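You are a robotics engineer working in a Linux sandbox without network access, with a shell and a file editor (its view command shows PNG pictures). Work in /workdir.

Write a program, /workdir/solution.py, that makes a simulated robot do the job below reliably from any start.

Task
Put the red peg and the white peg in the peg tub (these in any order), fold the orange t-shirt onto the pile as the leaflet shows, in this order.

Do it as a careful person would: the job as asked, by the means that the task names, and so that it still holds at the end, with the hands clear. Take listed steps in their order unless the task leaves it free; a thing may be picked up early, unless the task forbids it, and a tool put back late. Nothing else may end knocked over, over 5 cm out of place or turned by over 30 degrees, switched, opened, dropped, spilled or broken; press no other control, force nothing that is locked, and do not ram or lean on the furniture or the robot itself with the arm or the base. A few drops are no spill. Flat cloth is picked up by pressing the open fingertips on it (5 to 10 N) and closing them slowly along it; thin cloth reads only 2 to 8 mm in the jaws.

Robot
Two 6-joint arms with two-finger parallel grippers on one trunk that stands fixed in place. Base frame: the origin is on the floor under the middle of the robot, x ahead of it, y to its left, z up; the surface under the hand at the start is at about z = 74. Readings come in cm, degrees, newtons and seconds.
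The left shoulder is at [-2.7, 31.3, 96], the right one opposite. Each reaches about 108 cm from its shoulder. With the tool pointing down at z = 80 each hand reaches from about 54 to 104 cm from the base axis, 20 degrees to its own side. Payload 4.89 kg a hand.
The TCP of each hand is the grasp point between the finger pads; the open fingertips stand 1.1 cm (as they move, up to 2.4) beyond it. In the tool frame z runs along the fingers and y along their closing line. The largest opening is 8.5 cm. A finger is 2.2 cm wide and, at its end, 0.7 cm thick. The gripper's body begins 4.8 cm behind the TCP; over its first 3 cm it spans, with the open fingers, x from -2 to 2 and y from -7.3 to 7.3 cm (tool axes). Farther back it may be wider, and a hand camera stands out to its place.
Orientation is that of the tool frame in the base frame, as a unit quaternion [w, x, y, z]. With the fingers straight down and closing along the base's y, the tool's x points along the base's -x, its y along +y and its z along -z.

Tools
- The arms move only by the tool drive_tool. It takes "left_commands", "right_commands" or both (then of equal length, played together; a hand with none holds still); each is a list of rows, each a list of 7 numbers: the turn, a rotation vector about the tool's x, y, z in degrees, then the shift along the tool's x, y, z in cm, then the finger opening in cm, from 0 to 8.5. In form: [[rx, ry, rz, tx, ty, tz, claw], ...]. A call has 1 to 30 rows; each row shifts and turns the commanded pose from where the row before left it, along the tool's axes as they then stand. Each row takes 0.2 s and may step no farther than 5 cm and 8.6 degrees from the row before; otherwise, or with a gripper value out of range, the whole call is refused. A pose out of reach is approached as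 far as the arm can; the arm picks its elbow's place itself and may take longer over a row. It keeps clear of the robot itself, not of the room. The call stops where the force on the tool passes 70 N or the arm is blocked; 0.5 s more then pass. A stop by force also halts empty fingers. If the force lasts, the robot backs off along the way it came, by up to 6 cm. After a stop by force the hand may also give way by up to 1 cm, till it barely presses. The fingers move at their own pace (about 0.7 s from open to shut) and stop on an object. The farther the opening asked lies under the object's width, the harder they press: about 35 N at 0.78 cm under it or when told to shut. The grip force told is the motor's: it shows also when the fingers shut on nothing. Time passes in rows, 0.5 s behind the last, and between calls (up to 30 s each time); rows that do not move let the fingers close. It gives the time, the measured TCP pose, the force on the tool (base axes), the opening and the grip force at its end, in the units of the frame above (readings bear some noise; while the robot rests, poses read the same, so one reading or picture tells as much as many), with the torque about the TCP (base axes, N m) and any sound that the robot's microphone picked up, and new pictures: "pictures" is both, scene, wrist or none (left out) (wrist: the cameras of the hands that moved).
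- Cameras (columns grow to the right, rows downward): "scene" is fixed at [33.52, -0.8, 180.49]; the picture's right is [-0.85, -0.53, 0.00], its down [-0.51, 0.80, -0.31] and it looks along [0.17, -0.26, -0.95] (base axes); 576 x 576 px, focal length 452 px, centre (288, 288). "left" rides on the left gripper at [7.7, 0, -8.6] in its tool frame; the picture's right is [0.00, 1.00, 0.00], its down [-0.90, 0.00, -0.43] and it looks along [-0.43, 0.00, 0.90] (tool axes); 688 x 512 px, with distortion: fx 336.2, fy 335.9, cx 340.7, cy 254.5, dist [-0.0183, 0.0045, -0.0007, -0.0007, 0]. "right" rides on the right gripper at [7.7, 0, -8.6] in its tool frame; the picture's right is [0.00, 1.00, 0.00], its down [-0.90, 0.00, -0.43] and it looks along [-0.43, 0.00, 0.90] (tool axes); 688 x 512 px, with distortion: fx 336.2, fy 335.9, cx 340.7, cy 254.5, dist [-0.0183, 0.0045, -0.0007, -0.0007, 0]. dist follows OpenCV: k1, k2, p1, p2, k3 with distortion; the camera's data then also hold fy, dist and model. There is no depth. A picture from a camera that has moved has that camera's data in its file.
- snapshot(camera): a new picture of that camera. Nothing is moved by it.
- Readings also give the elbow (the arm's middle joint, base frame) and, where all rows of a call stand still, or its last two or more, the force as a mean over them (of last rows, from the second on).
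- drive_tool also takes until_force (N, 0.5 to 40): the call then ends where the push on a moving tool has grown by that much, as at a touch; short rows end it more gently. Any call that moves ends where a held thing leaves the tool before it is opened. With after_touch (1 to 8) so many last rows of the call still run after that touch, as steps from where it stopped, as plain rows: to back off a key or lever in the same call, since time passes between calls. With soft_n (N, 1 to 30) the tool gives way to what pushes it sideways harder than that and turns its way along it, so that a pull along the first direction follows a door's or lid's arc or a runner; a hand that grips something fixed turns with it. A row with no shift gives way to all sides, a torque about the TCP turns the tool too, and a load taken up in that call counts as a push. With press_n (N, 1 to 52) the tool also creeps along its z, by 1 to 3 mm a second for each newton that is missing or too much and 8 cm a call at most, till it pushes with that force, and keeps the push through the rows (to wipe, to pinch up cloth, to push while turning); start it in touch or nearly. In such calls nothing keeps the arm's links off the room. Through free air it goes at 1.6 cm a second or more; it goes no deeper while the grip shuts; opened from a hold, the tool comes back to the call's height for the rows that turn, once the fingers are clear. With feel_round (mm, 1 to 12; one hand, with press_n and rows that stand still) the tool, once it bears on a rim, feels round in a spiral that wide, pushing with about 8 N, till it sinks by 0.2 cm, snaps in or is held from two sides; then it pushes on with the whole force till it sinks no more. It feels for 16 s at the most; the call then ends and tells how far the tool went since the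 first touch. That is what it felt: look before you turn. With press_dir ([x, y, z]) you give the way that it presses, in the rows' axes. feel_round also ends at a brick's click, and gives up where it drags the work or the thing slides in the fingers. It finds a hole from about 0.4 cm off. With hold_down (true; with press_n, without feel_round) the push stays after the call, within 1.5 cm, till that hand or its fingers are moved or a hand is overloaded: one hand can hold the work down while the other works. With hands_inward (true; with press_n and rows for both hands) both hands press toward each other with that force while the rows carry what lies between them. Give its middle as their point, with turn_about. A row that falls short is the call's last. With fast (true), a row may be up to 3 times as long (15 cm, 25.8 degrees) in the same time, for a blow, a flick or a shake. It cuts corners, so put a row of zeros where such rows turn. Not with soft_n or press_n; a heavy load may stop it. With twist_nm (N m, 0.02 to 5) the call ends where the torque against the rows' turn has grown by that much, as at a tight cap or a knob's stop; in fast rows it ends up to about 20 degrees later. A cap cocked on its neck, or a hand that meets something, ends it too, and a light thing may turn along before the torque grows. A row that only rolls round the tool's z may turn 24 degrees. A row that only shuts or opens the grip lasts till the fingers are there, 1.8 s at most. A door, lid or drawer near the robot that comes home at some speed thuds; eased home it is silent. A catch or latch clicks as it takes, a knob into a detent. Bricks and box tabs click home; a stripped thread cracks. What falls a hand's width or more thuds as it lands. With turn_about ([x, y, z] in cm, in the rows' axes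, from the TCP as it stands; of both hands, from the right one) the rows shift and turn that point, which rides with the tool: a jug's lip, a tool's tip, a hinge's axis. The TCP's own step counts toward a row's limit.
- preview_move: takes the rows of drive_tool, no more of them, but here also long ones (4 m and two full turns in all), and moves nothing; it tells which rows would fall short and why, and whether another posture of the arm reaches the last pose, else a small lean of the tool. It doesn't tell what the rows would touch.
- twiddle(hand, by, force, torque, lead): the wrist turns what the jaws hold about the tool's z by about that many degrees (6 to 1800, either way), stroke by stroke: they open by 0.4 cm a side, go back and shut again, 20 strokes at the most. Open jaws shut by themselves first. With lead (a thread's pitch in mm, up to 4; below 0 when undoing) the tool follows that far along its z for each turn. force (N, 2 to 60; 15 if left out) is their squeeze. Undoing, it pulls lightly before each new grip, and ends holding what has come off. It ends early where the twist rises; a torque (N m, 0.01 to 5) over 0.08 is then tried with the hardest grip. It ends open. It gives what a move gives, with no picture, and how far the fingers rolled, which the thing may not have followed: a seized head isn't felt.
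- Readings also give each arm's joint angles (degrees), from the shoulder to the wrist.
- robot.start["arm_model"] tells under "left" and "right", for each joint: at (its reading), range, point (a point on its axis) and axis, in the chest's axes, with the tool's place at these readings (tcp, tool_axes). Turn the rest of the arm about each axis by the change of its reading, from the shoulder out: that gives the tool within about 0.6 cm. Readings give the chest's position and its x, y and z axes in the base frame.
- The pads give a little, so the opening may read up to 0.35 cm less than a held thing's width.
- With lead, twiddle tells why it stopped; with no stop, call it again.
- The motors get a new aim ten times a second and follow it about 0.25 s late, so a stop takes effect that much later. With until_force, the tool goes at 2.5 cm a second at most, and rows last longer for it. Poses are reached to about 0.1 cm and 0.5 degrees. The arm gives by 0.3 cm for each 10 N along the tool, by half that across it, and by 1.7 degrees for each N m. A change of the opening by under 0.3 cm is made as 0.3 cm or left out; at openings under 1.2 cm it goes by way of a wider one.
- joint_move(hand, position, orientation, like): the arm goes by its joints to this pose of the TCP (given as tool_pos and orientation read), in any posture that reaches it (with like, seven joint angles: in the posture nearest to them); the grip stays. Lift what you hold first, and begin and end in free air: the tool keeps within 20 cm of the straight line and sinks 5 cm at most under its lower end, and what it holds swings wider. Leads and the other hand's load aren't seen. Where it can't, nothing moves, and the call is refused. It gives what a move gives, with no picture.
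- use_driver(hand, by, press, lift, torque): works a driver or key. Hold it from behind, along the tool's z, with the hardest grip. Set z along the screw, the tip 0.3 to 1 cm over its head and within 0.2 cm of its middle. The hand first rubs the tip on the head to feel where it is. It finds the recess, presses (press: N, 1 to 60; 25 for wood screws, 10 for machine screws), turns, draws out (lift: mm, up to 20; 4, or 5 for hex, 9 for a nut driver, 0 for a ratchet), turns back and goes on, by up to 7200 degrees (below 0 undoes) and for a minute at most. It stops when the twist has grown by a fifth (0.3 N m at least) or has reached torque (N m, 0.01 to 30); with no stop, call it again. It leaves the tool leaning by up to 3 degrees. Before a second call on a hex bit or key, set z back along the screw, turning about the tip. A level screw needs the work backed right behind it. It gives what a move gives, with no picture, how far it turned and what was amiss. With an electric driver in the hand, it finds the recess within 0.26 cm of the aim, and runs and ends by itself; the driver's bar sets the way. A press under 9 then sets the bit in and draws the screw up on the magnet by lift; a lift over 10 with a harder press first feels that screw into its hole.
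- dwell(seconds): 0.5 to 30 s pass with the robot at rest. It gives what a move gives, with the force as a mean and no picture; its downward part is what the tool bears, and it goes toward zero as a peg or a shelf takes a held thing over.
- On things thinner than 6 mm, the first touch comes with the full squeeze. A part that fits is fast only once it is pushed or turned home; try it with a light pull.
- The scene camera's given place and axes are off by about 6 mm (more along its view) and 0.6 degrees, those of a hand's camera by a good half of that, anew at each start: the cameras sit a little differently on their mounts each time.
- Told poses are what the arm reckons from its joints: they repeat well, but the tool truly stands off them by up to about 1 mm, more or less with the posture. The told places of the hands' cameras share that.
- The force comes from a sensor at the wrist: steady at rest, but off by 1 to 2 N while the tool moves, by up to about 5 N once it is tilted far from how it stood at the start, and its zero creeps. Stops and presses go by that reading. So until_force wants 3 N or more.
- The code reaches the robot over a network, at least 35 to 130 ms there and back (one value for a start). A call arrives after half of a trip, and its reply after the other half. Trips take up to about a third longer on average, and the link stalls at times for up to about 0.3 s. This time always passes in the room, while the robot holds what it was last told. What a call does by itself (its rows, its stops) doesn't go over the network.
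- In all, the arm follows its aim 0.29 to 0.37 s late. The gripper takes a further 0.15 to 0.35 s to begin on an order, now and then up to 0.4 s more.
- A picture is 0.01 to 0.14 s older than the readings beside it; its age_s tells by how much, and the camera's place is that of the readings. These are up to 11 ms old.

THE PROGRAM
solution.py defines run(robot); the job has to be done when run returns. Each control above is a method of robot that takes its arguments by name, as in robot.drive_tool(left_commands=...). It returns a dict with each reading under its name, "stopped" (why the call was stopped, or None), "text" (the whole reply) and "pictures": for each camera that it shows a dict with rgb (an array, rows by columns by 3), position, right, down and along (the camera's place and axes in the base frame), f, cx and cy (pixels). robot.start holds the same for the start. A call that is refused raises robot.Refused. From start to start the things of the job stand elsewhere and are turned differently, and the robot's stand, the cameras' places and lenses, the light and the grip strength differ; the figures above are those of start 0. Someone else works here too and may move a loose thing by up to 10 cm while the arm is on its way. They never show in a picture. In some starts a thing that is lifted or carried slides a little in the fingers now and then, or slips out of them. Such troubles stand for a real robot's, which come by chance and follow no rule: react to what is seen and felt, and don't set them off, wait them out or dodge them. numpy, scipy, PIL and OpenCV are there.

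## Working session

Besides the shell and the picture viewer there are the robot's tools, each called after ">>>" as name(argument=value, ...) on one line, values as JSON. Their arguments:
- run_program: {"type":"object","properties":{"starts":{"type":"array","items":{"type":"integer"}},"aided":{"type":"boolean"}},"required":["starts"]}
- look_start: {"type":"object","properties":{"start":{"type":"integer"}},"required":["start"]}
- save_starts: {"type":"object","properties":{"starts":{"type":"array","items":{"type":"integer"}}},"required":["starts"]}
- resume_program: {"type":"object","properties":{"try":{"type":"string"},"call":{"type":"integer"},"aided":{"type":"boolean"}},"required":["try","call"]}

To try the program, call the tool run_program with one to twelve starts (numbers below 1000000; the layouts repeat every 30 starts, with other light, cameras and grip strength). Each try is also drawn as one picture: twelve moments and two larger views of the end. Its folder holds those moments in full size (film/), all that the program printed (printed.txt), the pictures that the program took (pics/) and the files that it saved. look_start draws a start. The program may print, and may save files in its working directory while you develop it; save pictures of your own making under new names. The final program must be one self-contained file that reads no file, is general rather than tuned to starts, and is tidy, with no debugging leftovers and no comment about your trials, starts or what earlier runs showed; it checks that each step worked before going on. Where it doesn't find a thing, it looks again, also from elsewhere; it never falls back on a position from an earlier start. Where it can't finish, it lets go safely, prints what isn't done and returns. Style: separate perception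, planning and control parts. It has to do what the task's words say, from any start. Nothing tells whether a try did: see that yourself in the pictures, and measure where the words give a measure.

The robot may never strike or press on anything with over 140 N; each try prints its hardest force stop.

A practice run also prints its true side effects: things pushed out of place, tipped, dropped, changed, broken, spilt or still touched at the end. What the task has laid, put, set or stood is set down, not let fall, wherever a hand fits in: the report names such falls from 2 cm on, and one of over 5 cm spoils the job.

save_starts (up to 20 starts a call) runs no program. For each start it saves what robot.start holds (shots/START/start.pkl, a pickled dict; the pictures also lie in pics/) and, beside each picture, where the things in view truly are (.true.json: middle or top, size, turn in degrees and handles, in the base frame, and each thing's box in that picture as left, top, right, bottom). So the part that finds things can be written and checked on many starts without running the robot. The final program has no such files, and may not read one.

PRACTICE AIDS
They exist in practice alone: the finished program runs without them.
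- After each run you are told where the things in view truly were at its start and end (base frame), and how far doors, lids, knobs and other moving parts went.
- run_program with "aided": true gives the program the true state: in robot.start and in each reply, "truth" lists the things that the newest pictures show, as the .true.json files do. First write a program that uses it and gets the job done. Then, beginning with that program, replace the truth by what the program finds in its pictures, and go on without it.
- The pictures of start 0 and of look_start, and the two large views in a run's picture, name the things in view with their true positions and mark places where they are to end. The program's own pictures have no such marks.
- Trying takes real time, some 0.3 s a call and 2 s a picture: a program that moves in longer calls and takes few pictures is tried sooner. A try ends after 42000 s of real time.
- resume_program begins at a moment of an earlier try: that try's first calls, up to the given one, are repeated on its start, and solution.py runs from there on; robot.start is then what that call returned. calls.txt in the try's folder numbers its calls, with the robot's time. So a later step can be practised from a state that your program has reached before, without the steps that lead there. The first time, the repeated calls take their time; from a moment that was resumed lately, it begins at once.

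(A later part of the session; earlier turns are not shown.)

```bash
cd /workdir; wc -l src/*; cat src/30_routes.py src/35_moves.py
```

```text
  182 src/10_geometry.py
  406 src/20_perception.py
  268 src/30_routes.py
  291 src/35_moves.py
  151 src/40_control.py
  415 src/50_job.py
 1713 total


# ---------------------------------------------------------------- planning: routes for the arms

TRAVEL_HEIGHT = 20.0
# Shut fingers that read less than the first hold nothing; more than the second, and they hold more than the shirt.
NO_CLOTH, MOST_CLOTH = 0.07, 1.9
PITCHES = np.arange(-52, 53, 4.0)
# Leans, outward from the shoulder and across: a moderate one any way, a strong one only outward.
LEANS = np.array([(i + j / 2, j * 0.866) for i, j in product(range(-7, 8), repeat=2)]) * 11.0
LEANS = LEANS[np.linalg.norm(LEANS, axis=1) < np.where(LEANS[:, 0] > 1.7 * np.abs(LEANS[:, 1]), 73, 51)]

Stage = namedtuple('Stage', 'spots cost centres radii steady')
Choice = namedtuple('Choice', 'cost yaw skew keys')
# Where a thing is to be looked for: a disc round a frame's origin, at some height.
Place = namedtuple('Place', 'frame radius height')


@dataclass
class Key:
    """A place that the fingertips pass, turned by so much since the hold; as the cloth is flipped over
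    (from 0 to 1), so is the hold's skew. The planner picks the lean: any ('free'), one about the
    closing line ('level') or the wished one ('fixed'). It keeps the nearer to the wish the keener the key is,
    changes it the less the steadier the key is, and keeps the closing line the nearer to level the more even it is."""
    point: np.ndarray
    height: float
    turn: float = 0.0
    flip: float = 0.0
    wish: np.ndarray = (0.0, 0.0)
    mode: str = 'free'
    steady: float = 1.0
    fast: bool = False
    keen: float = 1.0
    even: float = 0.0


@dataclass
class Hold:
    """A place where a hand takes hold, the heading along which it closes, and by how much that may be skewed.
    With a tilt, the finger on the side of that heading stands lower than the other; with a scoop,
    that finger makes all the way as they close. A pinch presses with the force and should read the least
    width; one that sweeps should leave no cloth behind that finger."""
    point: np.ndarray
    height: float
    closing: float
    opening: float
    slack: float = 45.0
    tilt: float = 0.0
    scoop: bool = False
    hover: float = 6.0
    force: float = 7.0
    least: float = NO_CLOTH
    sweeps: bool = False

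    def key(self, above, steady):
        return Key(self.point, self.height + above, wish=-self.tilt * towards(self.closing), mode='level', steady=steady,
                   keen=5 if self.sweeps and not above else 1)


@dataclass
class Move:
    """One way to do a step: a hold for each hand, the named legs that follow (name: hand: keys),
    where it leaves the thing, how much less it is liked than the best way, the mark that it aims at,
    and how wide the fingers stand as they wipe."""
    holds: dict
    legs: dict
    result: Place
    penalty: float = 0.0
    mark: Frame = None
    release: float = 2.5


@dataclass
class Plan:
    """A move with the spots of each hand for each leg, beginning with 'travel' and 'down'."""
    move: Move
    legs: dict
    cost: float


class Router:
    """Finds yaws and leans that keep both arms in reach, a gap apart and clear of the boxes.
    A hand with nothing to do rests so far outward."""

    def __init__(self, arms, boxes, gap, outward):
        self.arms, self.boxes, self.gap, self.outward = arms, boxes, gap, outward

    def options(self, hand, key, yaw):
        """The spots that serve a key, with their costs and spheres."""
        arm, wish, across = self.arms[hand], np.asarray(key.wish, float), towards(yaw + 90)
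        leans = {'fixed': wish[None], 'level': PITCHES[:, None] * towards(yaw) + wish @ across * across,
                 'free': LEANS @ Frame(0, arm.bearing(key.point)).axes}[key.mode]
        spots = np.column_stack([np.tile([*key.point, key.height, yaw], (len(leans), 1)), leans])
        cost, centres, radii = arm.posture(spots, FAST_SPAN if key.fast else EASY_SPAN)
        cost += key.keen * (np.linalg.norm(leans - wish, axis=1) / 30) ** 2 + key.even * (leans @ across / 30) ** 2
        bulk, reach = centres[:, :-FINGER_SPHERES], radii[:-FINGER_SPHERES]
        hits = bulk[:, :, 2] < reach + 1.0
        for box in self.boxes:
            hits |= np.hypot(box.distance(bulk[:, :, :2]), np.maximum(0, bulk[:, :, 2] - box.height)) < reach + 0.7
        fine = np.isfinite(cost) & ~hits.any(1)
        return Stage(spots[fine], cost[fine], centres[fine], radii, key.steady)

    @staticmethod
    def change(before, after):
        leans = (Frame(0, stage.spots[0, 3]).local(stage.spots[:, 4:]) for stage in (before, after))
        return after.steady * (cdist(*leans) / 20) ** 2

    def alone(self, stages):
        """The least cost of one arm's way if the other arm weren't there."""
        if any(len(stage.spots) == 0 for stage in stages):
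            return np.inf
        cost = stages[0].cost
        for before, after in zip(stages, stages[1:]):
            cost = (cost[:, None] + self.change(before, after)).min(0) + after.cost
        return cost.min()

    def crowding(self, left, right):
        """What each pair of the two arms' spots costs by their nearness."""
        (p, p_squared), (q, q_squared) = ((np.float32(c), np.float32((c * c).sum(-1))) for c in
                                          (left.centres.transpose(1, 0, 2), right.centres.transpose(1, 0, 2)))
        gap = np.full((len(left.spots), len(right.spots)), np.inf, np.float32)
        for centres, squared, radius in zip(p, p_squared, np.float32(left.radii)):
            apart = np.sqrt(np.abs(squared[:, None] + q_squared[:, None] - 2 * centres @ q.transpose(0, 2, 1)))
            gap = np.minimum(gap, (apart - np.float32(right.radii)[:, None, None]).min(0) - radius)
        return np.where(gap < self.gap, np.inf, (np.maximum(0, self.gap + 3 - gap) / 2) ** 2)

    def together(self, left, right, bound):
        """The cheapest ways of both arms through their stages, if under the bound: the cost and each arm's spots."""
        cost, trail = np.zeros((1, 1)), []
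        for k in range(1, len(left)):
            by_left = cost.T[None] + self.change(left[k - 1], left[k]).T[:, None]
            by_right = by_left.min(2)[:, None] + self.change(right[k - 1], right[k]).T[None]
            trail.append((by_left.argmin(2), by_right.argmin(2)))
            cost = by_right.min(2) + left[k].cost[:, None] + right[k].cost + self.crowding(left[k], right[k])
            if not cost.min() < bound:
                return np.inf, None
        i, j = np.unravel_index(cost.argmin(), cost.shape)
        spots = []
        for k in range(len(left) - 1, 0, -1):
            spots.append((left[k].spots[i], right[k].spots[j]))
            from_left, from_right = trail[k - 1]
            j = from_right[i, j]
            i = from_left[i, j]
        return cost.min(), dict(zip(HANDS, np.array(spots[::-1]).transpose(1, 0, 2)))

    def untwist(self, tips, sense):
        """Places that take two hands round each other, from tips till each is on its own side."""
        line = tips[0, :2] - tips[1, :2]
        twist = wrap(heading(line) - self.arms['left'].ahead - 90)
        if abs(twist) > 150 and twist * sense < 0:
            twist += 360 * sense
        count = int(max(0, abs(twist) - 45) / 18 + 0.99)
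        middle, height = tips[:, :2].mean(0), np.maximum(tips[:, 2], TRAVEL_HEIGHT)
        places = [np.column_stack([tips[:, :2], height])] if count or (tips[:, 2] < 13).any() else []
        for k in range(1, count + 1):
            half = towards(heading(line) - np.sign(twist) * 18 * k) * max(np.linalg.norm(line) / 2, min(13, 7 + 1.5 * k))
            places.append(np.column_stack([[middle + half, middle - half], height]))
        return places

    def way(self, start, goal, sense):
        """Places of both hands' fingertips between start and goal."""
        first, last = self.untwist(start, sense), self.untwist(goal, sense)[::-1]
        p, q = ([start] + first)[-1], (last + [goal])[0]
        count = max(2, int(np.linalg.norm(q - p, axis=1).max() / 14) + 1)
        between = [p + (q - p) * k / count for k in range(1, count)]
        for place in between:
            place[:, 2] = np.maximum(place[:, 2], TRAVEL_HEIGHT)
        return np.array(first + between + last)

    def ranked(self, hand, start, way, choices):
        """The five best of one arm's choices, each with its least cost, its own cost and its stages."""
        first = choices[0].keys[0]
        gone = np.cumsum(np.linalg.norm(np.diff([start[:3], *way, [*first.point, first.height]], axis=0), axis=1) + 3)
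        found = []
        for cost, yaw, skew, keys in choices:
            work = [self.options(hand, key, yaw + key.turn - 2 * skew * key.flip) for key in keys]
            if np.isfinite(self.alone(work)):
                yaws = start[3] + (yaw - start[3]) * gone / gone[-1]
                stages = [Stage(start[None], np.zeros(1), None, None, 1.0)]
                stages += [self.options(hand, Key(tip[:2], tip[2], steady=0.5), y) for tip, y in zip(way, yaws)]
                found.append((cost + self.alone(stages + work), cost, stages + work))
        return sorted((entry for entry in found if np.isfinite(entry[0])), key=lambda entry: entry[0])[:5]

    def solve(self, start, choices, names, bound=np.inf):
        """The cost and the spots for each leg; names tells to which leg each of the choices' keys belongs."""
        best = (bound, None)
        here = np.array([start[hand][:3] for hand in HANDS])
        goal = np.array([[*choices[hand][0].keys[0].point, choices[hand][0].keys[0].height] for hand in HANDS])
        for way in {way.tobytes(): way for way in (self.way(here, goal, sense) for sense in (1, -1))}.values():
            ranked = [self.ranked(hand, start[hand], way[:, k], choices[hand]) for k, hand in enumerate(HANDS)]
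            for left, right in sorted(product(*ranked), key=lambda pair: pair[0][0] + pair[1][0])[:10]:
                if left[0] + right[0] > best[0] - 1:
                    break
                cost, spots = self.together(left[2], right[2], best[0] - left[1] - right[1])
                if cost + left[1] + right[1] < best[0]:
                    labels = np.array(['travel'] * len(way) + names)
                    best = (cost + left[1] + right[1],
                            {name: {hand: spots[hand][labels == name] for hand in HANDS} for name in dict.fromkeys(labels)})
        return best

    @staticmethod
    def staying(spot, count=1):
        return [Choice(0.0, spot[3], 0.0, [Key(spot[:2], spot[2], wish=spot[4:], mode='fixed', steady=0.5)] * count)]

    def travel(self, start, goals):
        """The legs that take the empty hands to goals, and a hand without one to rest; None if there are none."""
        choices = {hand: self.staying(goals.get(hand, self.arms[hand].rest(self.outward))) for hand in HANDS}
        return self.solve(start, choices, ['travel'])[1]

    @staticmethod
    def refined(move):
        """The legs with keys put into their long stretches, but for those that go at a set pace."""
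        last = {hand: hold.key(0, 1) for hand, hold in move.holds.items()}
        legs = {}
        for name, leg in move.legs.items():
            legs[name] = {hand: [] for hand in leg}
            for keys in zip(*leg.values()):
                length = max(np.hypot(np.linalg.norm(key.point - last[hand].point), key.height - last[hand].height)
                             + abs(key.turn - last[hand].turn) / 8 for hand, key in zip(leg, keys))
                count = 1 if keys[0].fast or keys[0].steady >= 30 else int(length / 12) + 1
                for hand, key in zip(leg, keys):
                    lines = {field: np.linspace(getattr(last[hand], field), getattr(key, field), count + 1)
                             for field in ('point', 'height', 'turn', 'flip', 'wish')}
                    legs[name][hand] += [replace(key, **{field: line[k] for field, line in lines.items()})
                                         for k in range(1, count + 1)]
                    last[hand] = key
        return legs

    def plan(self, start, move, bound=np.inf):
        """A plan for the move that costs less than the bound, or None."""
        legs = self.refined(move)
        names = ['travel', 'down'] + [name for name, leg in legs.items() for _ in next(iter(leg.values()))]
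        choices = {hand: self.staying(arm.rest(self.outward), len(names)) for hand, arm in self.arms.items()}
        for hand, hold in move.holds.items():
            keys = [hold.key(hold.hover, 0.5), hold.key(0, 30)] + [key for leg in legs.values() for key in leg[hand]]
            bearing, choices[hand] = self.arms[hand].bearing(hold.point), []
            for skew, quarter in product(np.unique(np.linspace(-hold.slack, hold.slack, 7)), (90, -90)):
                roll = wrap(hold.closing + quarter + skew - bearing)
                cost = (5 * skew / max(hold.slack, 30)) ** 2 + (roll / 130) ** 2
                choices[hand].append(Choice(cost, bearing + roll, skew, keys))
        cost, spots = self.solve(start, choices, names, bound - move.penalty)
        if spots is None:
            return None
        for name in spots.keys() - {'travel'}:
            spots[name] = {hand: spots[name][hand] for hand in move.holds}
        return Plan(move, spots, cost + move.penalty)

    def best_plan(self, start, moves):
        """The best plan for any of the moves, or None. A move is skipped once an easy plan for a better one is found."""
        best = None
        for move in sorted(moves, key=lambda move: move.penalty):
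            if best is None or best.cost > move.penalty + 8:
                best = self.plan(start, move, best.cost if best else np.inf) or best
        return best

    def viewpoints(self, hands, centre, radius, height):
        """Hands and spots from which the hand's camera sees a disc over its fingers, the steepest first."""
        for lean, hand in product((-10, 0, 8, 16, 24, 32, 40), hands):
            yaw = self.arms[hand].bearing(centre)
            spot = np.array([0, 0, 0, yaw, *(lean * towards(yaw))])
            tcp, turn = tool_poses(spot)
            slant = np.radians(lean + 10.5)
            away = max(24, radius * (2.5 * np.cos(slant) + np.sin(slant)))
            camera = np.append(centre - away * np.sin(slant) * towards(yaw), height + away * np.cos(slant))
            spot[:3] = camera - turn[0] @ HAND_CAMERA - tcp[0]
            spot[2] = max(spot[2], 14)
            if self.arms[hand].posture(spot)[0][0] < 1:
                yield hand, spot


# ---------------------------------------------------------------- planning: the moves of the job
# Each function yields the ways to do one step. A hold on cloth leaves the point under its inner finger
# between the fingertips, so that is the point which a fold takes to its mirror image.

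PEG_CARRY = 7.5
SLEEVE_SPAN, HEM_SPAN = 40.3, 28.0
< truncated lines 285-321 >
...**how):
    """Keys for both hands, a span apart across a frame's first axis; path: places along it, with heights."""
    return {hand: [Key(line.outer([along, SIDE[hand] * span / 2]), height, turn, **how) for along, height in path]
            for hand in HANDS}


def shifted(leg, shifts):
    """A planned leg with each hand's spots moved level by that hand's shift."""
    return {hand: spots + [*shifts[hand], 0, 0, 0, 0] for hand, spots in leg.items()}


def inner_point(hold):
    return hold.point - hold.opening / 2 * towards(hold.closing)


def clear_of(things, hold):
    """The hold, moved inward till its outer finger keeps off the things."""
    way = towards(hold.closing)
    for back in np.arange(0, 4, 0.25):
        if all(thing.distance(hold.point + (hold.opening / 2 + 0.7 - back) * way) > 2 for thing in things):
            break
    return replace(hold, point=hold.point - back * way)


def sleeve_holds(points):
    ends = sleeve_ends(points)
    across = heading(ends[0] - ends[1])
    grips = [end + 2.7 * unit(points[np.linalg.norm(points - end, axis=1) < 4].mean(0) - end) for end in ends]
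    return {hand: Hold(grip, 1.0, across + 90, 4.0, slack=90, hover=13) for hand, grip in zip(HANDS, grips)}, across


def sleeve_moves(points, middle):
    """Lifts the heap by the sleeves that stick out of it, spreads them and lays it with the hem nearest."""
    holds, across = sleeve_holds(points)
    turn = wrap(90 - across)
    for end, aside in ((24, 0), (20, 0), (20, 2), (17, 2)):
        line = Frame(np.array([0, middle - aside]), 0)
        lay = abreast(line, SLEEVE_SPAN, [(4, 36), (5.5, 29), (0.75 * end + 1.5, 14.5)], turn)
        for hand, keys in abreast(line, SLEEVE_SPAN - 2 * aside, [(end, 1.5)], turn).items():
            lay[hand] += keys
        legs = {'rise': {hand: [Key(hold.point + 2 * SIDE[hand] * towards(across), 14)] for hand, hold in holds.items()},
                'lift': abreast(line, 30, [(end - 14, 38)], turn),
                'spread': abreast(line, SLEEVE_SPAN, [(end - 14, 38)], turn, steady=30), 'lay': lay}
        yield Move(holds, legs, Place(line.moved([end - 6, 0]), 26, 0.8), 24 - end + 2 * aside)


def fetch_moves(points, middle):
    """Drags the heap by one sleeve to where both hands reach it well."""
    holds, _ = sleeve_holds(points)
    goal = np.array([13, middle - 3])
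    for hand in HANDS:
        hold = holds['right']
        keys = [Key(hold.point, 5), Key(hold.point + goal - points.mean(0), 5),
                Key(hold.point + goal - points.mean(0), 1.5)]
        yield Move({hand: hold}, {'lay': {hand: keys}}, Place(Frame(goal, 0), 20, 0.8))


def hem_moves(points, middle, hem):
    """Lifts the shirt by the corners of its hem, swings it out and draws it back flat, with the hem at a = hem."""
    corners = [extreme(points, (-1, 0.7 * SIDE[hand])) for hand in HANDS]
    edge = Frame(0, heading(corners[0] - corners[1]) - 90)
    holds = {hand: Hold(np.maximum(corner + edge.outer([0.9, -1.4 * SIDE[hand]]), [1.8, -np.inf]), 0.7,
                        edge.angle + 180, 2.2, least=0.17) for hand, corner in zip(HANDS, corners)}
    line, turn = Frame(np.array([0, middle]), 0), -wrap(edge.angle)
    for far, path, penalty in ((25, SHORT_SWING, 0), (23, SHORT_SWING, 5), (20, LONG_SWING, 8), (18, LONG_SWING, 18),
                               (16, LONG_SWING, 40)):
        ahead = line.moved([far, 0])
        legs = {'rise': {hand: [Key(hold.point + edge.outer([5, 0]), 14)] for hand, hold in holds.items()},
                'lift': abreast(line, HEM_SPAN, [(12, 44)], turn), 'back': abreast(ahead, HEM_SPAN, path[:1], turn),
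                'swing': abreast(ahead, HEM_SPAN, path[1:], turn, steady=100, fast=True),
                'lay': abreast(line, HEM_SPAN, [((far - 3 + hem) / 2, 5), (hem + 1, 1.2)], turn)}
        yield Move(holds, legs, Place(line.moved([hem + 20, 0]), 28, 0.4), penalty)


def flap_keys(crease, start, goal, high, end, pull=0.0, stretch=0.0):
    """Keys that take a held point over a crease, given as a frame on it that heads the way of the fold.
    With a pull, the cloth is first dragged so far the other way, and the crease with it; the flap stretches by so much."""
    start, goal = start - [pull, 0], goal - [pull, 0]
    lean = -25 * towards(crease.angle)
    keys = []
    if pull:
        keys += [Key(crease.outer(start + [pull + 1.5, 0]), 5, wish=-lean / 3, steady=2),
                 Key(crease.outer(start + [0.69 * high - 1 - stretch, 0]), 1.25 * high, steady=2)]
    for angle in np.radians([50, 90, 130, 180][bool(pull):]):
        part = (1 - np.cos(angle)) / 2
        keys.append(Key(crease.outer(start + part * (goal - start)), 0.8 + part * (end - 0.8) + high * np.sin(angle),
                        0, part, -lean * np.cos(angle), steady=2))
    return keys


def wiped(keys, way, lower=0.0, even=0.0):
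    """For each hand, the key at which the opened fingers have stroked the end of the cloth flat."""
    ends = {hand: keys[hand][-1] for hand in keys}
    return {hand: [replace(end, point=end.point + way, height=end.height - lower, steady=30, even=even)]
            for hand, end in ends.items()}


def flap_places(shirt, side, half_width):
    """Where a flap that still lies out can be taken: lists of places at the sleeve and at the hem, the best first."""
    tip = extreme(shirt.points[shirt.points[:, 0] > 20], (0, side))[0]
    hem = np.clip(extreme(shirt.points, (-1, 0.7 * side))[0], 0, 4) + 2.2
    stations = {'sleeve': [tip - back for back in (0, 3, 6, 10) if tip - back > 18], 'hem': [hem]}
    places = {part: [np.array([along, side * edge]) for along, edge in zip(alongs, shirt.edge(side, alongs))
                     if edge > half_width + LEAST_FLAP] for part, alongs in stations.items()}
    return {part: group for part, group in places.items() if group}


def overshoot(part, side, alone):
    """How far past its mirror image a held point is taken, across the crease and along it.
    A sleeve that goes alone heads for the collar, so that the side seam takes the hem along."""
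    if alone:
        return np.array([-0.2, 2.5 * side * (part == 'sleeve')])
    return np.array([1.0 if part == 'sleeve' and side < 0 else -0.4, 0])


def side_moves(shirt, side, half_width, body, things, pull, alone=True):
    """Folds one side and its sleeve in; body is half the width of the flat shirt. A hand alone does one part."""
    groups = flap_places(shirt, side, half_width)
    crease = Frame(shirt.frame.outer([0, side * half_width]), shirt.frame.angle - 90 * side)
    choices = [(list(groups), 0)] if groups else []
    if len(groups) > 1 and alone:
        choices += [(['sleeve'], 60), (['hem'], 200)]
    for (parts, penalty), order in product(choices, (HANDS, HANDS[::-1])):
        drawn = pull if len(parts) > 1 else 0
        for places in product(*(enumerate(groups[part]) for part in parts)):
            holds, keys = {}, {}
            for hand, part, (_, place) in zip(order, parts, places):
                hold = Hold(shirt.frame.outer(place - [0, 0.8 * side]), 0.7, crease.angle + 180, 3.4, tilt=5)
                holds[hand] = clear_of(things, hold)
                start = crease.local(inner_point(holds[hand]))
                flat = start if part == 'sleeve' else crease.local(shirt.frame.outer([2.2, side * (body - 2.5)]))
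                goal = flat * [-1, 1] + overshoot(part, side, len(parts) == 1)
                keys[hand] = flap_keys(crease, start, goal, max(6 if drawn else 2.5, -0.62 * start[0]),
                                       2.0 if part == 'sleeve' else 1.6, drawn, 3.7 if part == 'sleeve' else 1.8)
            yield Move(holds, {'lay': keys, 'wipe': wiped(keys, 3 * towards(crease.angle))},
                       Place(shirt.middle.moved(-drawn * towards(crease.angle)), 27, 0.5),
                       penalty + 9 * sum(rank ** 2 for rank, _ in places), mark=crease)


def hem_hold(shirt, side):
    """A hold at a corner of the folded hem. The outer finger stands on the table, if there is room for it."""
    corner, closing = shirt.frame.outer(shirt.corner(side) - [0, 2.0 * side]), shirt.frame.angle + 180
    if corner[0] < 1.6:
        return Hold(np.maximum(corner + [0.8, 0], [0.3, -np.inf]), 1.0, closing, 3.4, 30, 5, True, least=0.2)
    return Hold(np.maximum(corner + [1.1, 0], [2.8, -np.inf]), 1.0, closing, 3.8, 30, 13, True, force=9, least=0.2)


def hem_up_moves(shirt, goal):
    """Folds the hem up to just short of the collar and draws the fold to a = goal."""
    length = shirt.length / 2 + 1.7
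    crease = Frame(shirt.frame.outer([shirt.length - length, 0]), shirt.frame.angle)
    wanted, way = max(0.0, crease.origin[0] - goal), towards(crease.angle)
    holds = {hand: hem_hold(shirt, SIDE[hand]) for hand in HANDS}
    starts = {hand: crease.local(inner_point(hold)) for hand, hold in holds.items()}
    for pull in (wanted, 0.85 * wanted, 0.7 * wanted, 0):
        keys = {hand: flap_keys(crease, start, start * [-1, 1] - [0.1, 0], 9 + 0.35 * min(pull, 18), 2.0, pull)
                for hand, start in starts.items()}
        yield Move(holds, {'hoist': {hand: keys[hand][:-2] for hand in HANDS},
                           'lay': {hand: keys[hand][-2:] for hand in HANDS}, 'wipe': wiped(keys, 3.5 * way, 0.5)},
                   Place(crease.moved((length / 2 - pull) * way), 18, 1.2), 2 * (wanted - pull),
                   mark=crease.moved((length - pull) * way))


def carry_keys(start, end, hang, floors, station, twist, flip):
    """Keys for a hand that holds so far from the fold, at a station across it; start and end are frames on the fold.
    A shirt that is turned over is drawn on a little at last, which straightens it."""
    def key(frame, along, across, height, lean, turn, flipped):
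        return Key(frame.outer([along, across]), height, turn, flip * flipped, -lean * towards(frame.angle), steady=6)

    top, over, count = max(*floors, 1.0) + hang + 3, start.outer([0.45 * hang, 0]), int(abs(twist) / 20) + 1
    keys = [key(start, along, station, height, lean, 0, flipped) for along, height, lean, flipped in
            ((hang, floors[0] + 3, 10, 0), (0.6 * hang, floors[0] + 0.8 * hang, 0, 0.3), (0.45 * hang, top, 0, 0.5))]
    for part in np.arange(1, count + 1) / count:
        middle = Frame(over + part * (end.origin - over), start.angle + part * twist)
        keys.append(key(middle, 0, station, top, 0, part * twist, 0.5))
    return keys + [key(end, along, -station if flip else station, floors[1] + height, lean, twist, flipped)
                   for along, height, lean, flipped in
                   ((0.3, hang + 0.3, 0, 0.5), (3.7, hang - 1.7, 0, 0.5), (0.55 * hang, 0.62 * hang, 5, 0.6),
                    (0.85 * hang, 0.3 * hang + 0.7, 8, 0.8), (hang + 1.5 * flip, 1.7, 10, 1))]


def carry_moves(packet, goal):
    """Lifts the folded shirt by its open end, turns it as it hangs and lays it as the goal lies:
    onward, or else back over its fold, which turns it over."""
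    flip, hang = packet.face_up != goal.face_up, packet.tips[:, 0].min() - CARRY_INSET
    start = Frame(packet.frame.outer([-packet.length / 2, 0]), packet.frame.angle)
    end = Frame(goal.frame.outer([-packet.length / 2 + (-1.2 if flip else 1.0), 0]), goal.frame.angle)
    least = wrap(end.angle - start.angle + 180 * flip)
    twists = [least] + [least - 360 * np.sign(least)] * int(abs(least) > 140)
    styles = ((16, 0, 0), (12, 0, 15), (12, 30, 30), (8, 30, 50)) if packet.floor == 0 else ((6, 0, 0), (6, 30, 20))
    for (tilt, slack, penalty), tips, twist in product(styles, (packet.tips, packet.tips[::-1]), twists):
        holds, keys = {}, {}
        for hand, (tip, station) in zip(HANDS, tips):
            opening = min(8.4, tip + 1.1 - hang)
            height = packet.floor + 0.3 + (opening / 2 + 0.7) * np.sin(np.radians(tilt))
            holds[hand] = Hold(start.outer([hang + opening / 2, station]), height, start.angle, opening, slack, tilt, True,
                               force=12, least=0.3, sweeps=True)
            keys[hand] = carry_keys(start, end, hang, (packet.floor, goal.floor), station, twist, flip)
        yield Move(holds, {'carry': {hand: keys[hand][:-5] for hand in HANDS},
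                           'lay': {hand: keys[hand][-5:] for hand in HANDS},
                           'wipe': wiped(keys, (CARRY_INSET + 0.9) * towards(end.angle), -0.3, even=20)},
                   Place(goal.frame, 18, goal.floor + PACKET_HEIGHT), penalty, release=4.6)


def level_wipe(move, legs):
    """Lowers or raises a wipe so that the finger which trails strokes the cloth at the wipe's height, however the tool
    leans, as long as the finger which leads stays off the cloth."""
    for hand, spots in legs['wipe'].items():
        track = np.linspace(legs['lay'][hand][-1], spots[-1], 7)[1:]
        closing = tool_poses(spots[-1])[1][0, :, 1]
        lead = move.release / 2 * closing[2] * np.sign(closing[:2] @ (track[-1] - track[0])[:2])
        track[:, 2] = spots[-1, 2] + max(lead, -1.0 - lead)
        legs['wipe'][hand] = track


def halfway_places(packet, arms, things):
    """Frames on the table for the folded shirt, turned about a quarter to either side, the easiest to reach first."""
    half = np.array([packet.length / 2, 10])
    rim = np.array([(x, y) for x in (-1, 0, 1, 1.45) for y in (-1, 0, 1)]) * half
    found = []
    for angle in arms['left'].ahead + np.array([75, 90, 105, -75, -90, -105]):
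        options = []
        for middle in product(np.arange(12., 31, 2), np.arange(10., 41, 2)):
            frame = Frame(np.array(middle), angle)
            points = frame.outer(rim)
            if points[:, 0].min() > 2 and all(thing.distance(points).min() > 3 for thing in things):
                reach = np.array([arm.distance(point) for arm in arms.values() for point in points[[0, 2, 6, 8]]])
                effort = np.sum(np.maximum(0, reach - 80) ** 2) + np.sum(np.maximum(0, 52 - reach) ** 2)
                options.append((effort + 0.05 * np.sum((frame.origin - packet.frame.origin) ** 2), frame))
        found += sorted(options, key=lambda option: option[0])[:1]
    return [frame for _, frame in sorted(found, key=lambda option: option[0])]


def edge_misfit(packet, pile):
    """How far an edge of the packet lies off that of the pile at most."""
    points = pile.frame.local(packet.frame.outer(packet.points))
    return float(np.abs([points.min(0) + pile.half, points.max(0) - pile.half]).max())


def faults(packet, pile):
    """In what the packet on the pile isn't neat."""
    points = pile.frame.local(packet.frame.outer(packet.points))
    low, high = points.min(0), points.max(0)
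    checks = {'its size is not that of the pile': np.abs(high - low - 2 * pile.half).max() > 2.5,
              'its edges are off those of the pile': edge_misfit(packet, pile) > 2.5,
              'it is not square': len(points) * PIXEL ** 2 < 0.8 * np.prod(high - low)}
    return [fault for fault, found in checks.items() if found]
```

```bash
cd /workdir; cat src/50_job.py; cat dev/mockall.sh
```

```text
# ---------------------------------------------------------------- control: the job

# The gap between the arms and how far outward an idle one rests, tried in this order.
CAUTION = ((2.5, 40), (4.0, 15), (5.5, 65))
HEAP_SIZE = np.array([3.5, 3.5]), 10
LEAFLET = Box(Frame(np.array([70., 25.]), 0), np.array([15., 32.]), 27)
PACE = {'rise': {}, 'lift': {}, 'spread': {'until_force': 3}, 'back': {'step': 3, 'rest': 4}, 'swing': {'fast': True},
        'hoist': {'step': 3.5}, 'carry': {'step': 3.5, 'rest': 2}, 'lay': {'step': 3.5}}


class Job:
    def __init__(self, robot):
        self.hands = Hands(robot)
        self.arms = {hand: Arm(hand, self.hands.frame) for hand in HANDS}
        self.boxes, self.tried = {}, []
        self.pile_place = self.place = self.middle = None

    # ---- moving and looking

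    def checked(self, search, legs_of):
        """What search finds with the least caution that the robot's preview accepts, else the first it finds."""
        first = None
        for gap, outward in CAUTION:
            found = search(Router(self.arms, list(self.boxes.values()), gap, outward), self.hands.spots())
            if found and self.hands.can_follow(legs_of(found)):
                return found
            first = first or found
            if not first and outward == CAUTION[1][1]:
                break
        return first

    def go(self, goals):
        """Takes the empty hands to goals, or to rest. Tells whether there was a way."""
        legs = self.checked(lambda router, start: router.travel(start, goals), lambda legs: legs)
        if legs:
            self.hands.follow(legs['travel'], opening=dict.fromkeys(goals, 8.5))
        return bool(legs)

    def approach(self, moves):
        """Plans the best of the moves and takes the hands over its holds."""
        moves = list(moves)
        plan = self.checked(lambda router, start: router.best_plan(start, moves), lambda plan: plan.legs)
        if plan is None:
            raise Trouble('it is out of reach')
        self.hands.follow(plan.legs['travel'], opening={hand: hold.opening for hand, hold in plan.move.holds.items()})
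        return plan

    def view(self, centre, radius, height, hands=HANDS):
        """A picture of a disc by a hand's camera, or None."""
        hands = sorted(hands, key=lambda hand: self.arms[hand].distance(centre))
        for hand, spot in Router(self.arms, [], *CAUTION[0]).viewpoints(hands, np.asarray(centre), radius, height):
            if self.go({hand: spot}):
                return self.hands.picture(hand)
        return None

    def look(self, name, find, centre, radius, height=0.0, hands=HANDS):
        """What find makes of a picture of a disc; failing that, of pictures from farther off and from either side."""
        for wider, eyes in ((0, hands), (6, hands[:1]), (6, hands[-1:]), (14, hands)):
            picture = self.view(centre, radius + wider, height, eyes)
            found = None if picture is None else find(picture)
            if found is not None:
                return found
        raise Trouble(f'the {name} was not found')

    @staticmethod
    def repeat(name, look, done, act, tries, seen=None):
        """Looks and acts in turn till the step is seen to be done, or so many times; gives what was seen last."""
        seen = look() if seen is None else seen
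        for _ in range(tries):
            if done(seen):
                break
            try:
                act(seen)
            except Trouble as trouble:
                print(f'{name}: {trouble}')
            seen = look()
        return seen

    def until(self, name, look, done, act, tries, seen=None):
        """The same for a step without which the job can't go on."""
        seen = self.repeat(name, look, done, act, tries, seen)
        if not done(seen):
            raise Trouble(f'{name} did not work')
        return seen

    # ---- the table

    def set_frame(self, inner):
        """Works from now on in a frame that is given in the present one."""
        frame = Frame(self.hands.frame.outer(inner.origin), self.hands.frame.angle + inner.angle)
        self.pile_place = inner.local(self.pile_place)
        self.place = self.place._replace(frame=Frame(inner.local(self.place.frame.origin), 0))
        self.hands.set_frame(frame)
        self.arms = {hand: Arm(hand, frame) for hand in HANDS}

    def survey(self):
        for outward in (40, 65, 15):
            self.go({hand: arm.rest(outward) for hand, arm in self.arms.items()})
            layout = find_layout(self.hands.picture('scene'))
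            if layout:
                break
        else:
            raise Trouble('the pile and the shirt were not found')
        self.pile_place, heap, frame = layout
        self.place = Place(Frame(heap, 0), 20, 0.8)
        self.set_frame(frame)
        self.boxes = {'leaflet': LEAFLET, 'heap': Box(self.place.frame, *HEAP_SIZE)}
        about = self.pile_place[0] + np.array([-4.5, 4.5])
        self.set_frame(self.look('edge of the table',
                                 lambda picture: table_frame(picture, self.pile_place, 0, 4, about), (8, 5), 26))
        self.see_pile()

    def see_pile(self):
        pile = self.look('pile', lambda picture: find_pile(picture, self.pile_place), self.pile_place, 16, PILE_HEIGHT)
        self.boxes['pile'], self.pile_place = pile, pile.frame.origin
        return pile

    def see_tub(self):
        """The tub, and the colours of the pegs that are in it."""
        def find(picture):
            tub = find_tub(picture, near)
            return tub and (tub, [colour for colour in PEGS if peg_in_tub(picture, colour, tub)])

        if 'tub' in self.boxes:
            near = self.boxes['tub'].frame.origin
        else:
            near = self.pile_place + [22, 0]
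            near = self.look('tub', find, near, 22, TUB_HEIGHT)[0].frame.origin
        self.boxes['tub'], pegs = self.look('tub', find, near, 11, TUB_HEIGHT)
        return self.boxes['tub'], pegs

    # ---- the pegs

    def see_pegs(self, colours):
        """The frames of those pegs that are found, each with the height of what it lies on: the pile or the table."""
        pile, tub = self.boxes['pile'], self.boxes['tub']
        round_pile = [pile.frame.outer(place) for place in ((16, 0), (0, 14), (0, -14), (16, 16), (16, -16))]
        for centre, radius in [(pile.frame.origin, 13), *((place, 15) for place in round_pile), (pile.frame.origin, 18)]:
            picture, pegs = self.view(centre, radius, PILE_HEIGHT), {}
            for colour, floor in product(colours, (0.0, PILE_HEIGHT)) if picture else ():
                peg = find_peg(picture, colour, centre, radius, floor)
                if peg and (pile.distance(peg.origin) == 0) == (floor > 0) and tub.distance(peg.origin) > 0:
                    pegs[colour] = peg, floor
            if pegs:
                return pegs
        raise Trouble(f'the {colours[0]} peg was not found')

    def move_peg(self, colours, tub):
        """Moves the peg that has been tried least."""
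        pegs = self.see_pegs(colours)
        colour = min(pegs, key=self.tried.count)
        self.tried.append(colour)
        peg, floor = pegs.pop(colour)
        plan = self.approach(peg_moves(peg, floor, [other for other, _ in pegs.values()], tub, PEGS[colour]))
        ((hand, hold),), legs = plan.move.holds.items(), plan.legs
        opening = hold.opening
        try:
            self.hands.follow(legs['down'], until_force=5)
            there = find_peg(self.hands.picture(hand), colour, peg.origin, 1.5, floor, peg.angle + np.array([-8, 0, 8]))
            if there is None or self.hands.spots()[hand][2] > floor + 1.0:
                raise Trouble('the peg is not between the fingers')
            self.hands.grip({hand: [0.8] * 3})
            if not 1.1 < self.hands.width(hand) < 2.3:
                raise Trouble('the fingers did not get the peg')
            self.carry_peg(hand, legs, tub)
            opening = self.hands.width(hand) + 0.9
        finally:
            self.hands.let_go([hand], opening, 9)

    def carry_peg(self, hand, legs, tub):
        """Lowers the peg into the tub; if the tub isn't there any more, back to where it was taken."""
        self.hands.follow(legs['carry'])
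        shift = tub_shift(self.hands.picture(hand), tub)
        if shift is None or np.linalg.norm(shift) < 2:
            self.hands.follow(legs['lower'], until_force=5)
            if self.hands.spots()[hand][2] < 2.8:
                return
        self.hands.follow({hand: legs['carry'][hand][::-1]})
        self.hands.follow(legs['down'], until_force=5)
        raise Trouble('the way into the tub is not free')

    def stow_pegs(self):
        def move_next(seen):
            tub, stowed = seen
            self.move_peg([colour for colour in PEGS if colour not in stowed], tub)

        self.until('stowing the pegs', self.see_tub, lambda seen: len(seen[1]) == len(PEGS), move_next, 9)

    # ---- the shirt

    def see_shirt(self, hands=HANDS):
        """The points that the shirt covers."""
        frame, radius, height = self.place
        return self.look('shirt', lambda picture: find_shirt(picture, frame.origin, height), frame.origin, radius,
                         height, hands)

    def measure(self, straight, guide=None):
        return Outline(self.see_shirt(), self.place.frame.angle, straight, guide)

    def has_cloth(self, hand, hold):
        if self.hands.width(hand) < hold.least:
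            return False
        if not hold.sweeps:
            return True
        spot = self.hands.spots()[hand]
        return left_behind(self.hands.picture(hand), Frame(spot[:2], hold.closing), PILE_HEIGHT * (spot[2] > 3)) < 1.2

    def take_hold(self, plan):
        """Pinches the cloth. A hand that did not get it well lets go and tries again, harder."""
        holds = plan.move.holds
        for harder in (0, 3, 6):
            if harder:
                self.hands.let_go(holds, 2.5, 3)
                self.hands.follow({hand: plan.legs['travel'][hand][-1:] for hand in holds},
                                  opening={hand: hold.opening for hand, hold in holds.items()})
            self.hands.follow({hand: plan.legs['down'][hand] for hand in holds}, step=3.1)
            self.hands.pinch(holds, harder)
            if any(self.hands.width(hand) > MOST_CLOTH for hand in holds):
                raise Trouble('the fingers got more than the shirt')
            holds = {hand: hold for hand, hold in holds.items() if not self.has_cloth(hand, hold)}
            if not holds:
                return
        if any(hold.sweeps or self.hands.width(hand) < NO_CLOTH for hand, hold in holds.items()):
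            raise Trouble('the fingers did not get the cloth')

    def work_cloth(self, plan, checks):
        """Takes the held cloth through the legs; after trouble, back to where it was taken.
        A check is made after the leg of its name, and may change the legs that are still to come."""
        legs = {name: leg for name, leg in plan.legs.items() if name != 'travel'}
        try:
            for name in plan.move.legs:
                if name == 'wipe':
                    self.hands.wipe(legs[name], plan.move.release)
                    break
                self.hands.follow(legs[name], **PACE[name])
                if name != 'lay' and any(self.hands.width(hand) < NO_CLOTH for hand in plan.move.holds):
                    raise Trouble('the cloth slipped out')
                if name in checks:
                    checks[name](plan.move, legs)
        except Trouble:
            self.hands.retrace(list(legs.values()))
            raise

    def handle(self, moves, **checks):
        """Pinches the cloth, does the best of the moves and lets go."""
        plan, opening = self.approach(moves), 2.5
        try:
            self.take_hold(plan)
            opening = 3.6
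            self.work_cloth(plan, checks)
            self.place = plan.move.result
        finally:
            self.hands.let_go(plan.move.holds, opening, 7)

    def keep_span(self, _, legs):
        """Makes the hands keep a little less than the span at which they stopped."""
        spots = self.hands.spots()
        more = spots['left'][1] - spots['right'][1] - 0.5 - SLEEVE_SPAN
        legs['lay'] = shifted(legs['lay'], {hand: [0, SIDE[hand] * more / 2] for hand in HANDS})

    def narrow_strip(self, move, legs):
        """Draws the flap on where the folded shirt is still wider than the pile."""
        way, more = towards(move.mark.angle), {}
        for hand, spot in self.hands.spots(move.holds).items():
            width = strip_width(self.hands.picture(hand), Frame(spot[:2], move.mark.angle + 90))
            more[hand] = np.clip(1.4 * np.nan_to_num(width - 2 * self.boxes['pile'].half[1] - 1), 0, 4.5) * way
        if np.abs(list(more.values())).max() > 0.6:
            self.hands.follow({hand: spots[-1:] for hand, spots in shifted(legs['lay'], more).items()}, step=1.5)
            legs['wipe'] = shifted(legs['wipe'], more)

    def aim_hem(self, move, legs):
        """Shifts the rest of the hem's way by as much as the collar lies off its mark."""
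        shift = collar_shift([self.hands.picture(hand) for hand in HANDS], move.mark)
        for name in ('lay', 'wipe') if shift is not None else ():
            legs[name] = shifted(legs[name], dict.fromkeys(HANDS, shift))

    def open_heap(self, points):
        self.boxes['heap'] = Box(Frame(points.mean(0), 0), *HEAP_SIZE)
        self.handle([*sleeve_moves(points, self.middle),
                     *(replace(move, penalty=60) for move in fetch_moves(points, self.middle))], spread=self.keep_span)
        del self.boxes['heap']

    def lay_flat(self):
        """Opens the heap and swings the shirt out till it lies smooth, or at last with no more than a pleat."""
        def see():
            return common(*(self.see_shirt((hand,)) for hand in HANDS)) if 'heap' in self.boxes else self.see_shirt()

        def is_flat(points, slack=0.0):
            try:
                return not is_heap(points) and Outline(points, 0, 22.5).lies_open(slack)
            except Trouble:
                return False

        def shake_out(points):
            if is_heap(points):
                return self.open_heap(points)
            self.boxes.pop('heap', None)
            reach = min(arm.distance((36, self.middle + 10)) for arm in self.arms.values())
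            return self.handle(hem_moves(points, self.middle, np.interp(reach, [97, 102, 108], [4.6, 3.5, 2.2])))

        name, nearly_flat = 'laying the shirt flat', partial(is_flat, slack=1.0)
        points = self.until(name, see, nearly_flat, shake_out, 7)
        points = self.repeat(name, see, is_flat, shake_out, 1, points)
        points = self.until(name, see, nearly_flat, shake_out, 3, points)
        near = self.place.frame.origin
        if self.look('shirt', lambda picture: find_print(picture, near), near, *self.place[1:]):
            raise Trouble('the shirt has come to lie print up')
        return Outline(points, 0, 22.5)

    def fold_sides(self, shirt):
        """The right side first; if the left one is out of reach of both hands, the shirt is drawn over in that fold.
        Each fold is measured by the other side."""
        def fold(side, half_width, pull, see, seen, **checks):
            def act(now):
                self.handle(side_moves(now, side, half_width, body, self.things(), pull), **checks)

            return self.until('folding a side in', see, lambda now: not flap_places(now, side, half_width), act, 4, seen)

        half, body = self.boxes['pile'].half[1] - 0.5, shirt.width / 2
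        router = Router(self.arms, list(self.boxes.values()), *CAUTION[0])
        plan = router.best_plan(self.hands.spots(), side_moves(shirt, 1, half, body, [], 0, alone=False))
        room = shirt.frame.origin[1] - half - self.left_of_things() - 2
        shirt = fold(-1, half, room if room > 3 and (plan is None or plan.cost > 30) else 0,
                     lambda: self.measure(22.5, (0, body)).head_for_neck(), shirt.head_for_neck())
        crease = shirt.side_line(-1)
        fold(1, half + np.clip(half + np.polyval(crease, 20), -1.2, 1.2) / 2, 0, lambda: self.measure(22.5, crease), shirt,
             lay=self.narrow_strip)

    def things(self):
        return [self.boxes['pile'], self.boxes['tub']]

    def left_of_things(self):
        return max(self.boxes['pile'].corners[:, 1].max(), self.boxes['tub'].corners[:, 1].max() - 1.8)

    def fold_hem(self):
        """The farther off the shirt lies, the nearer its fold is drawn, if need be over the table's edge."""
        def fold(shirt):
            far = max(self.arms[hand].distance((27, shirt.middle.origin[1] + SIDE[hand] * CARRY_SIDE)) for hand in HANDS)
            self.handle(hem_up_moves(shirt, np.interp(far, [83, 93], [3.5, -5.5])), hoist=self.aim_hem)

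        length = 2 * self.boxes['pile'].half[0]
        self.until('folding the hem up', lambda: self.measure(35), lambda shirt: shirt.length < length + 5, fold, 3)

    def see_packet(self):
        """The folded shirt and its outline. One that hangs over the edge is taken to be about as long as the pile."""
        frame, radius, height = self.place
        points, face_up = self.look('shirt', lambda picture: find_packet(picture, frame.origin, height), frame.origin,
                                    radius, height)
        shirt, pile = Outline(points, frame.angle, 19), self.boxes['pile']
        if np.abs([shirt.length, shirt.width] - 2 * pile.half).max() > 6:
            raise Trouble('the shirt has come unfolded')
        floor = pile.height if pile.distance(shirt.middle.origin) == 0 else 0.0
        length = 2 * pile.half[0] + 0.4 if shirt.frame.origin[0] < 0 else shirt.length
        return Packet(Frame(shirt.frame.outer([shirt.length - length / 2, 0]), shirt.frame.angle), length,
                      shirt.collar_tips(CARRY_SIDE) + [length - shirt.length, 0], floor, face_up), shirt

    def carry_on(self, packet):
        """Carries the folded shirt onto the pile or, where the hands can't turn it so far at once, half the way."""
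        def best(begin, end):
            return router.best_plan(self.hands.spots(), carry_moves(begin, end))

        pile = self.boxes['pile']
        goal = packet._replace(frame=pile.frame, floor=pile.height, face_up=True)
        router = Router(self.arms, list(self.boxes.values()), *CAUTION[0])
        direct = best(packet, goal)
        ways = [(direct.cost, goal)] if direct else []
        for face_up, frame in product((True,) if packet.face_up else (True, False),
                                      halfway_places(packet, self.arms, self.things())[:5]):
            penalty = 10 if face_up else 35
            cost = min([cost for cost, _ in ways], default=np.inf)
            place = packet._replace(frame=frame, floor=0.0, face_up=face_up)
            onward = cost > penalty + 35 and not packet.floor and best(place, goal)
            first = onward and penalty + onward.cost < cost and best(packet, place)
            if first:
                ways.append((penalty + onward.cost + first.cost, place))
        if not ways:
            raise Trouble('it is out of reach')
        self.handle(carry_moves(packet, min(ways, key=lambda way: way[0])[1]), lay=level_wipe)

    def stack(self):
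        pile = self.see_pile()
        seen = self.until('turning the shirt over', self.see_packet, lambda seen: seen[0].face_up and seen[0].floor,
                          lambda seen: self.carry_on(seen[0]), 5)
        _, shirt = self.repeat('squaring the shirt', self.see_packet, lambda seen: edge_misfit(seen[1], pile) < 2.3,
                               lambda seen: self.carry_on(seen[0]), 2, seen)
        if faults(shirt, pile):
            raise Trouble('the shirt is folded, but ' + ' and '.join(faults(shirt, pile)))

    def fold_shirt(self):
        self.see_pile()
        self.middle = max(self.left_of_things() + 24.8, self.arms['left'].base[1] - 64)
        self.fold_sides(self.lay_flat())
        self.fold_hem()
        self.stack()


PEGS = {'white': -1, 'red': 1}


def run(robot):
    job = Job(robot)
    to_do = {'put the pegs in the tub': job.stow_pegs, 'fold the shirt onto the pile': job.fold_shirt}
    try:
        job.survey()
        for name, step in list(to_do.items()):
            step()
            del to_do[name]
    except Exception as trouble:
        print(f'Not done: {"; ".join(to_do)} ({trouble}).')
    try:
        job.go({})
    except Trouble as trouble:
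        print(f'The hands could not be drawn back ({trouble}).')
cd /workdir; OUT=/tmp/mocksol.py bash dev/mk.sh
printf '%s\n' "$@" | OMP_NUM_THREADS=1 xargs -P2 -n1 python3 -W ignore dev/mock2.py 2>&1 | cut -c1-260
```

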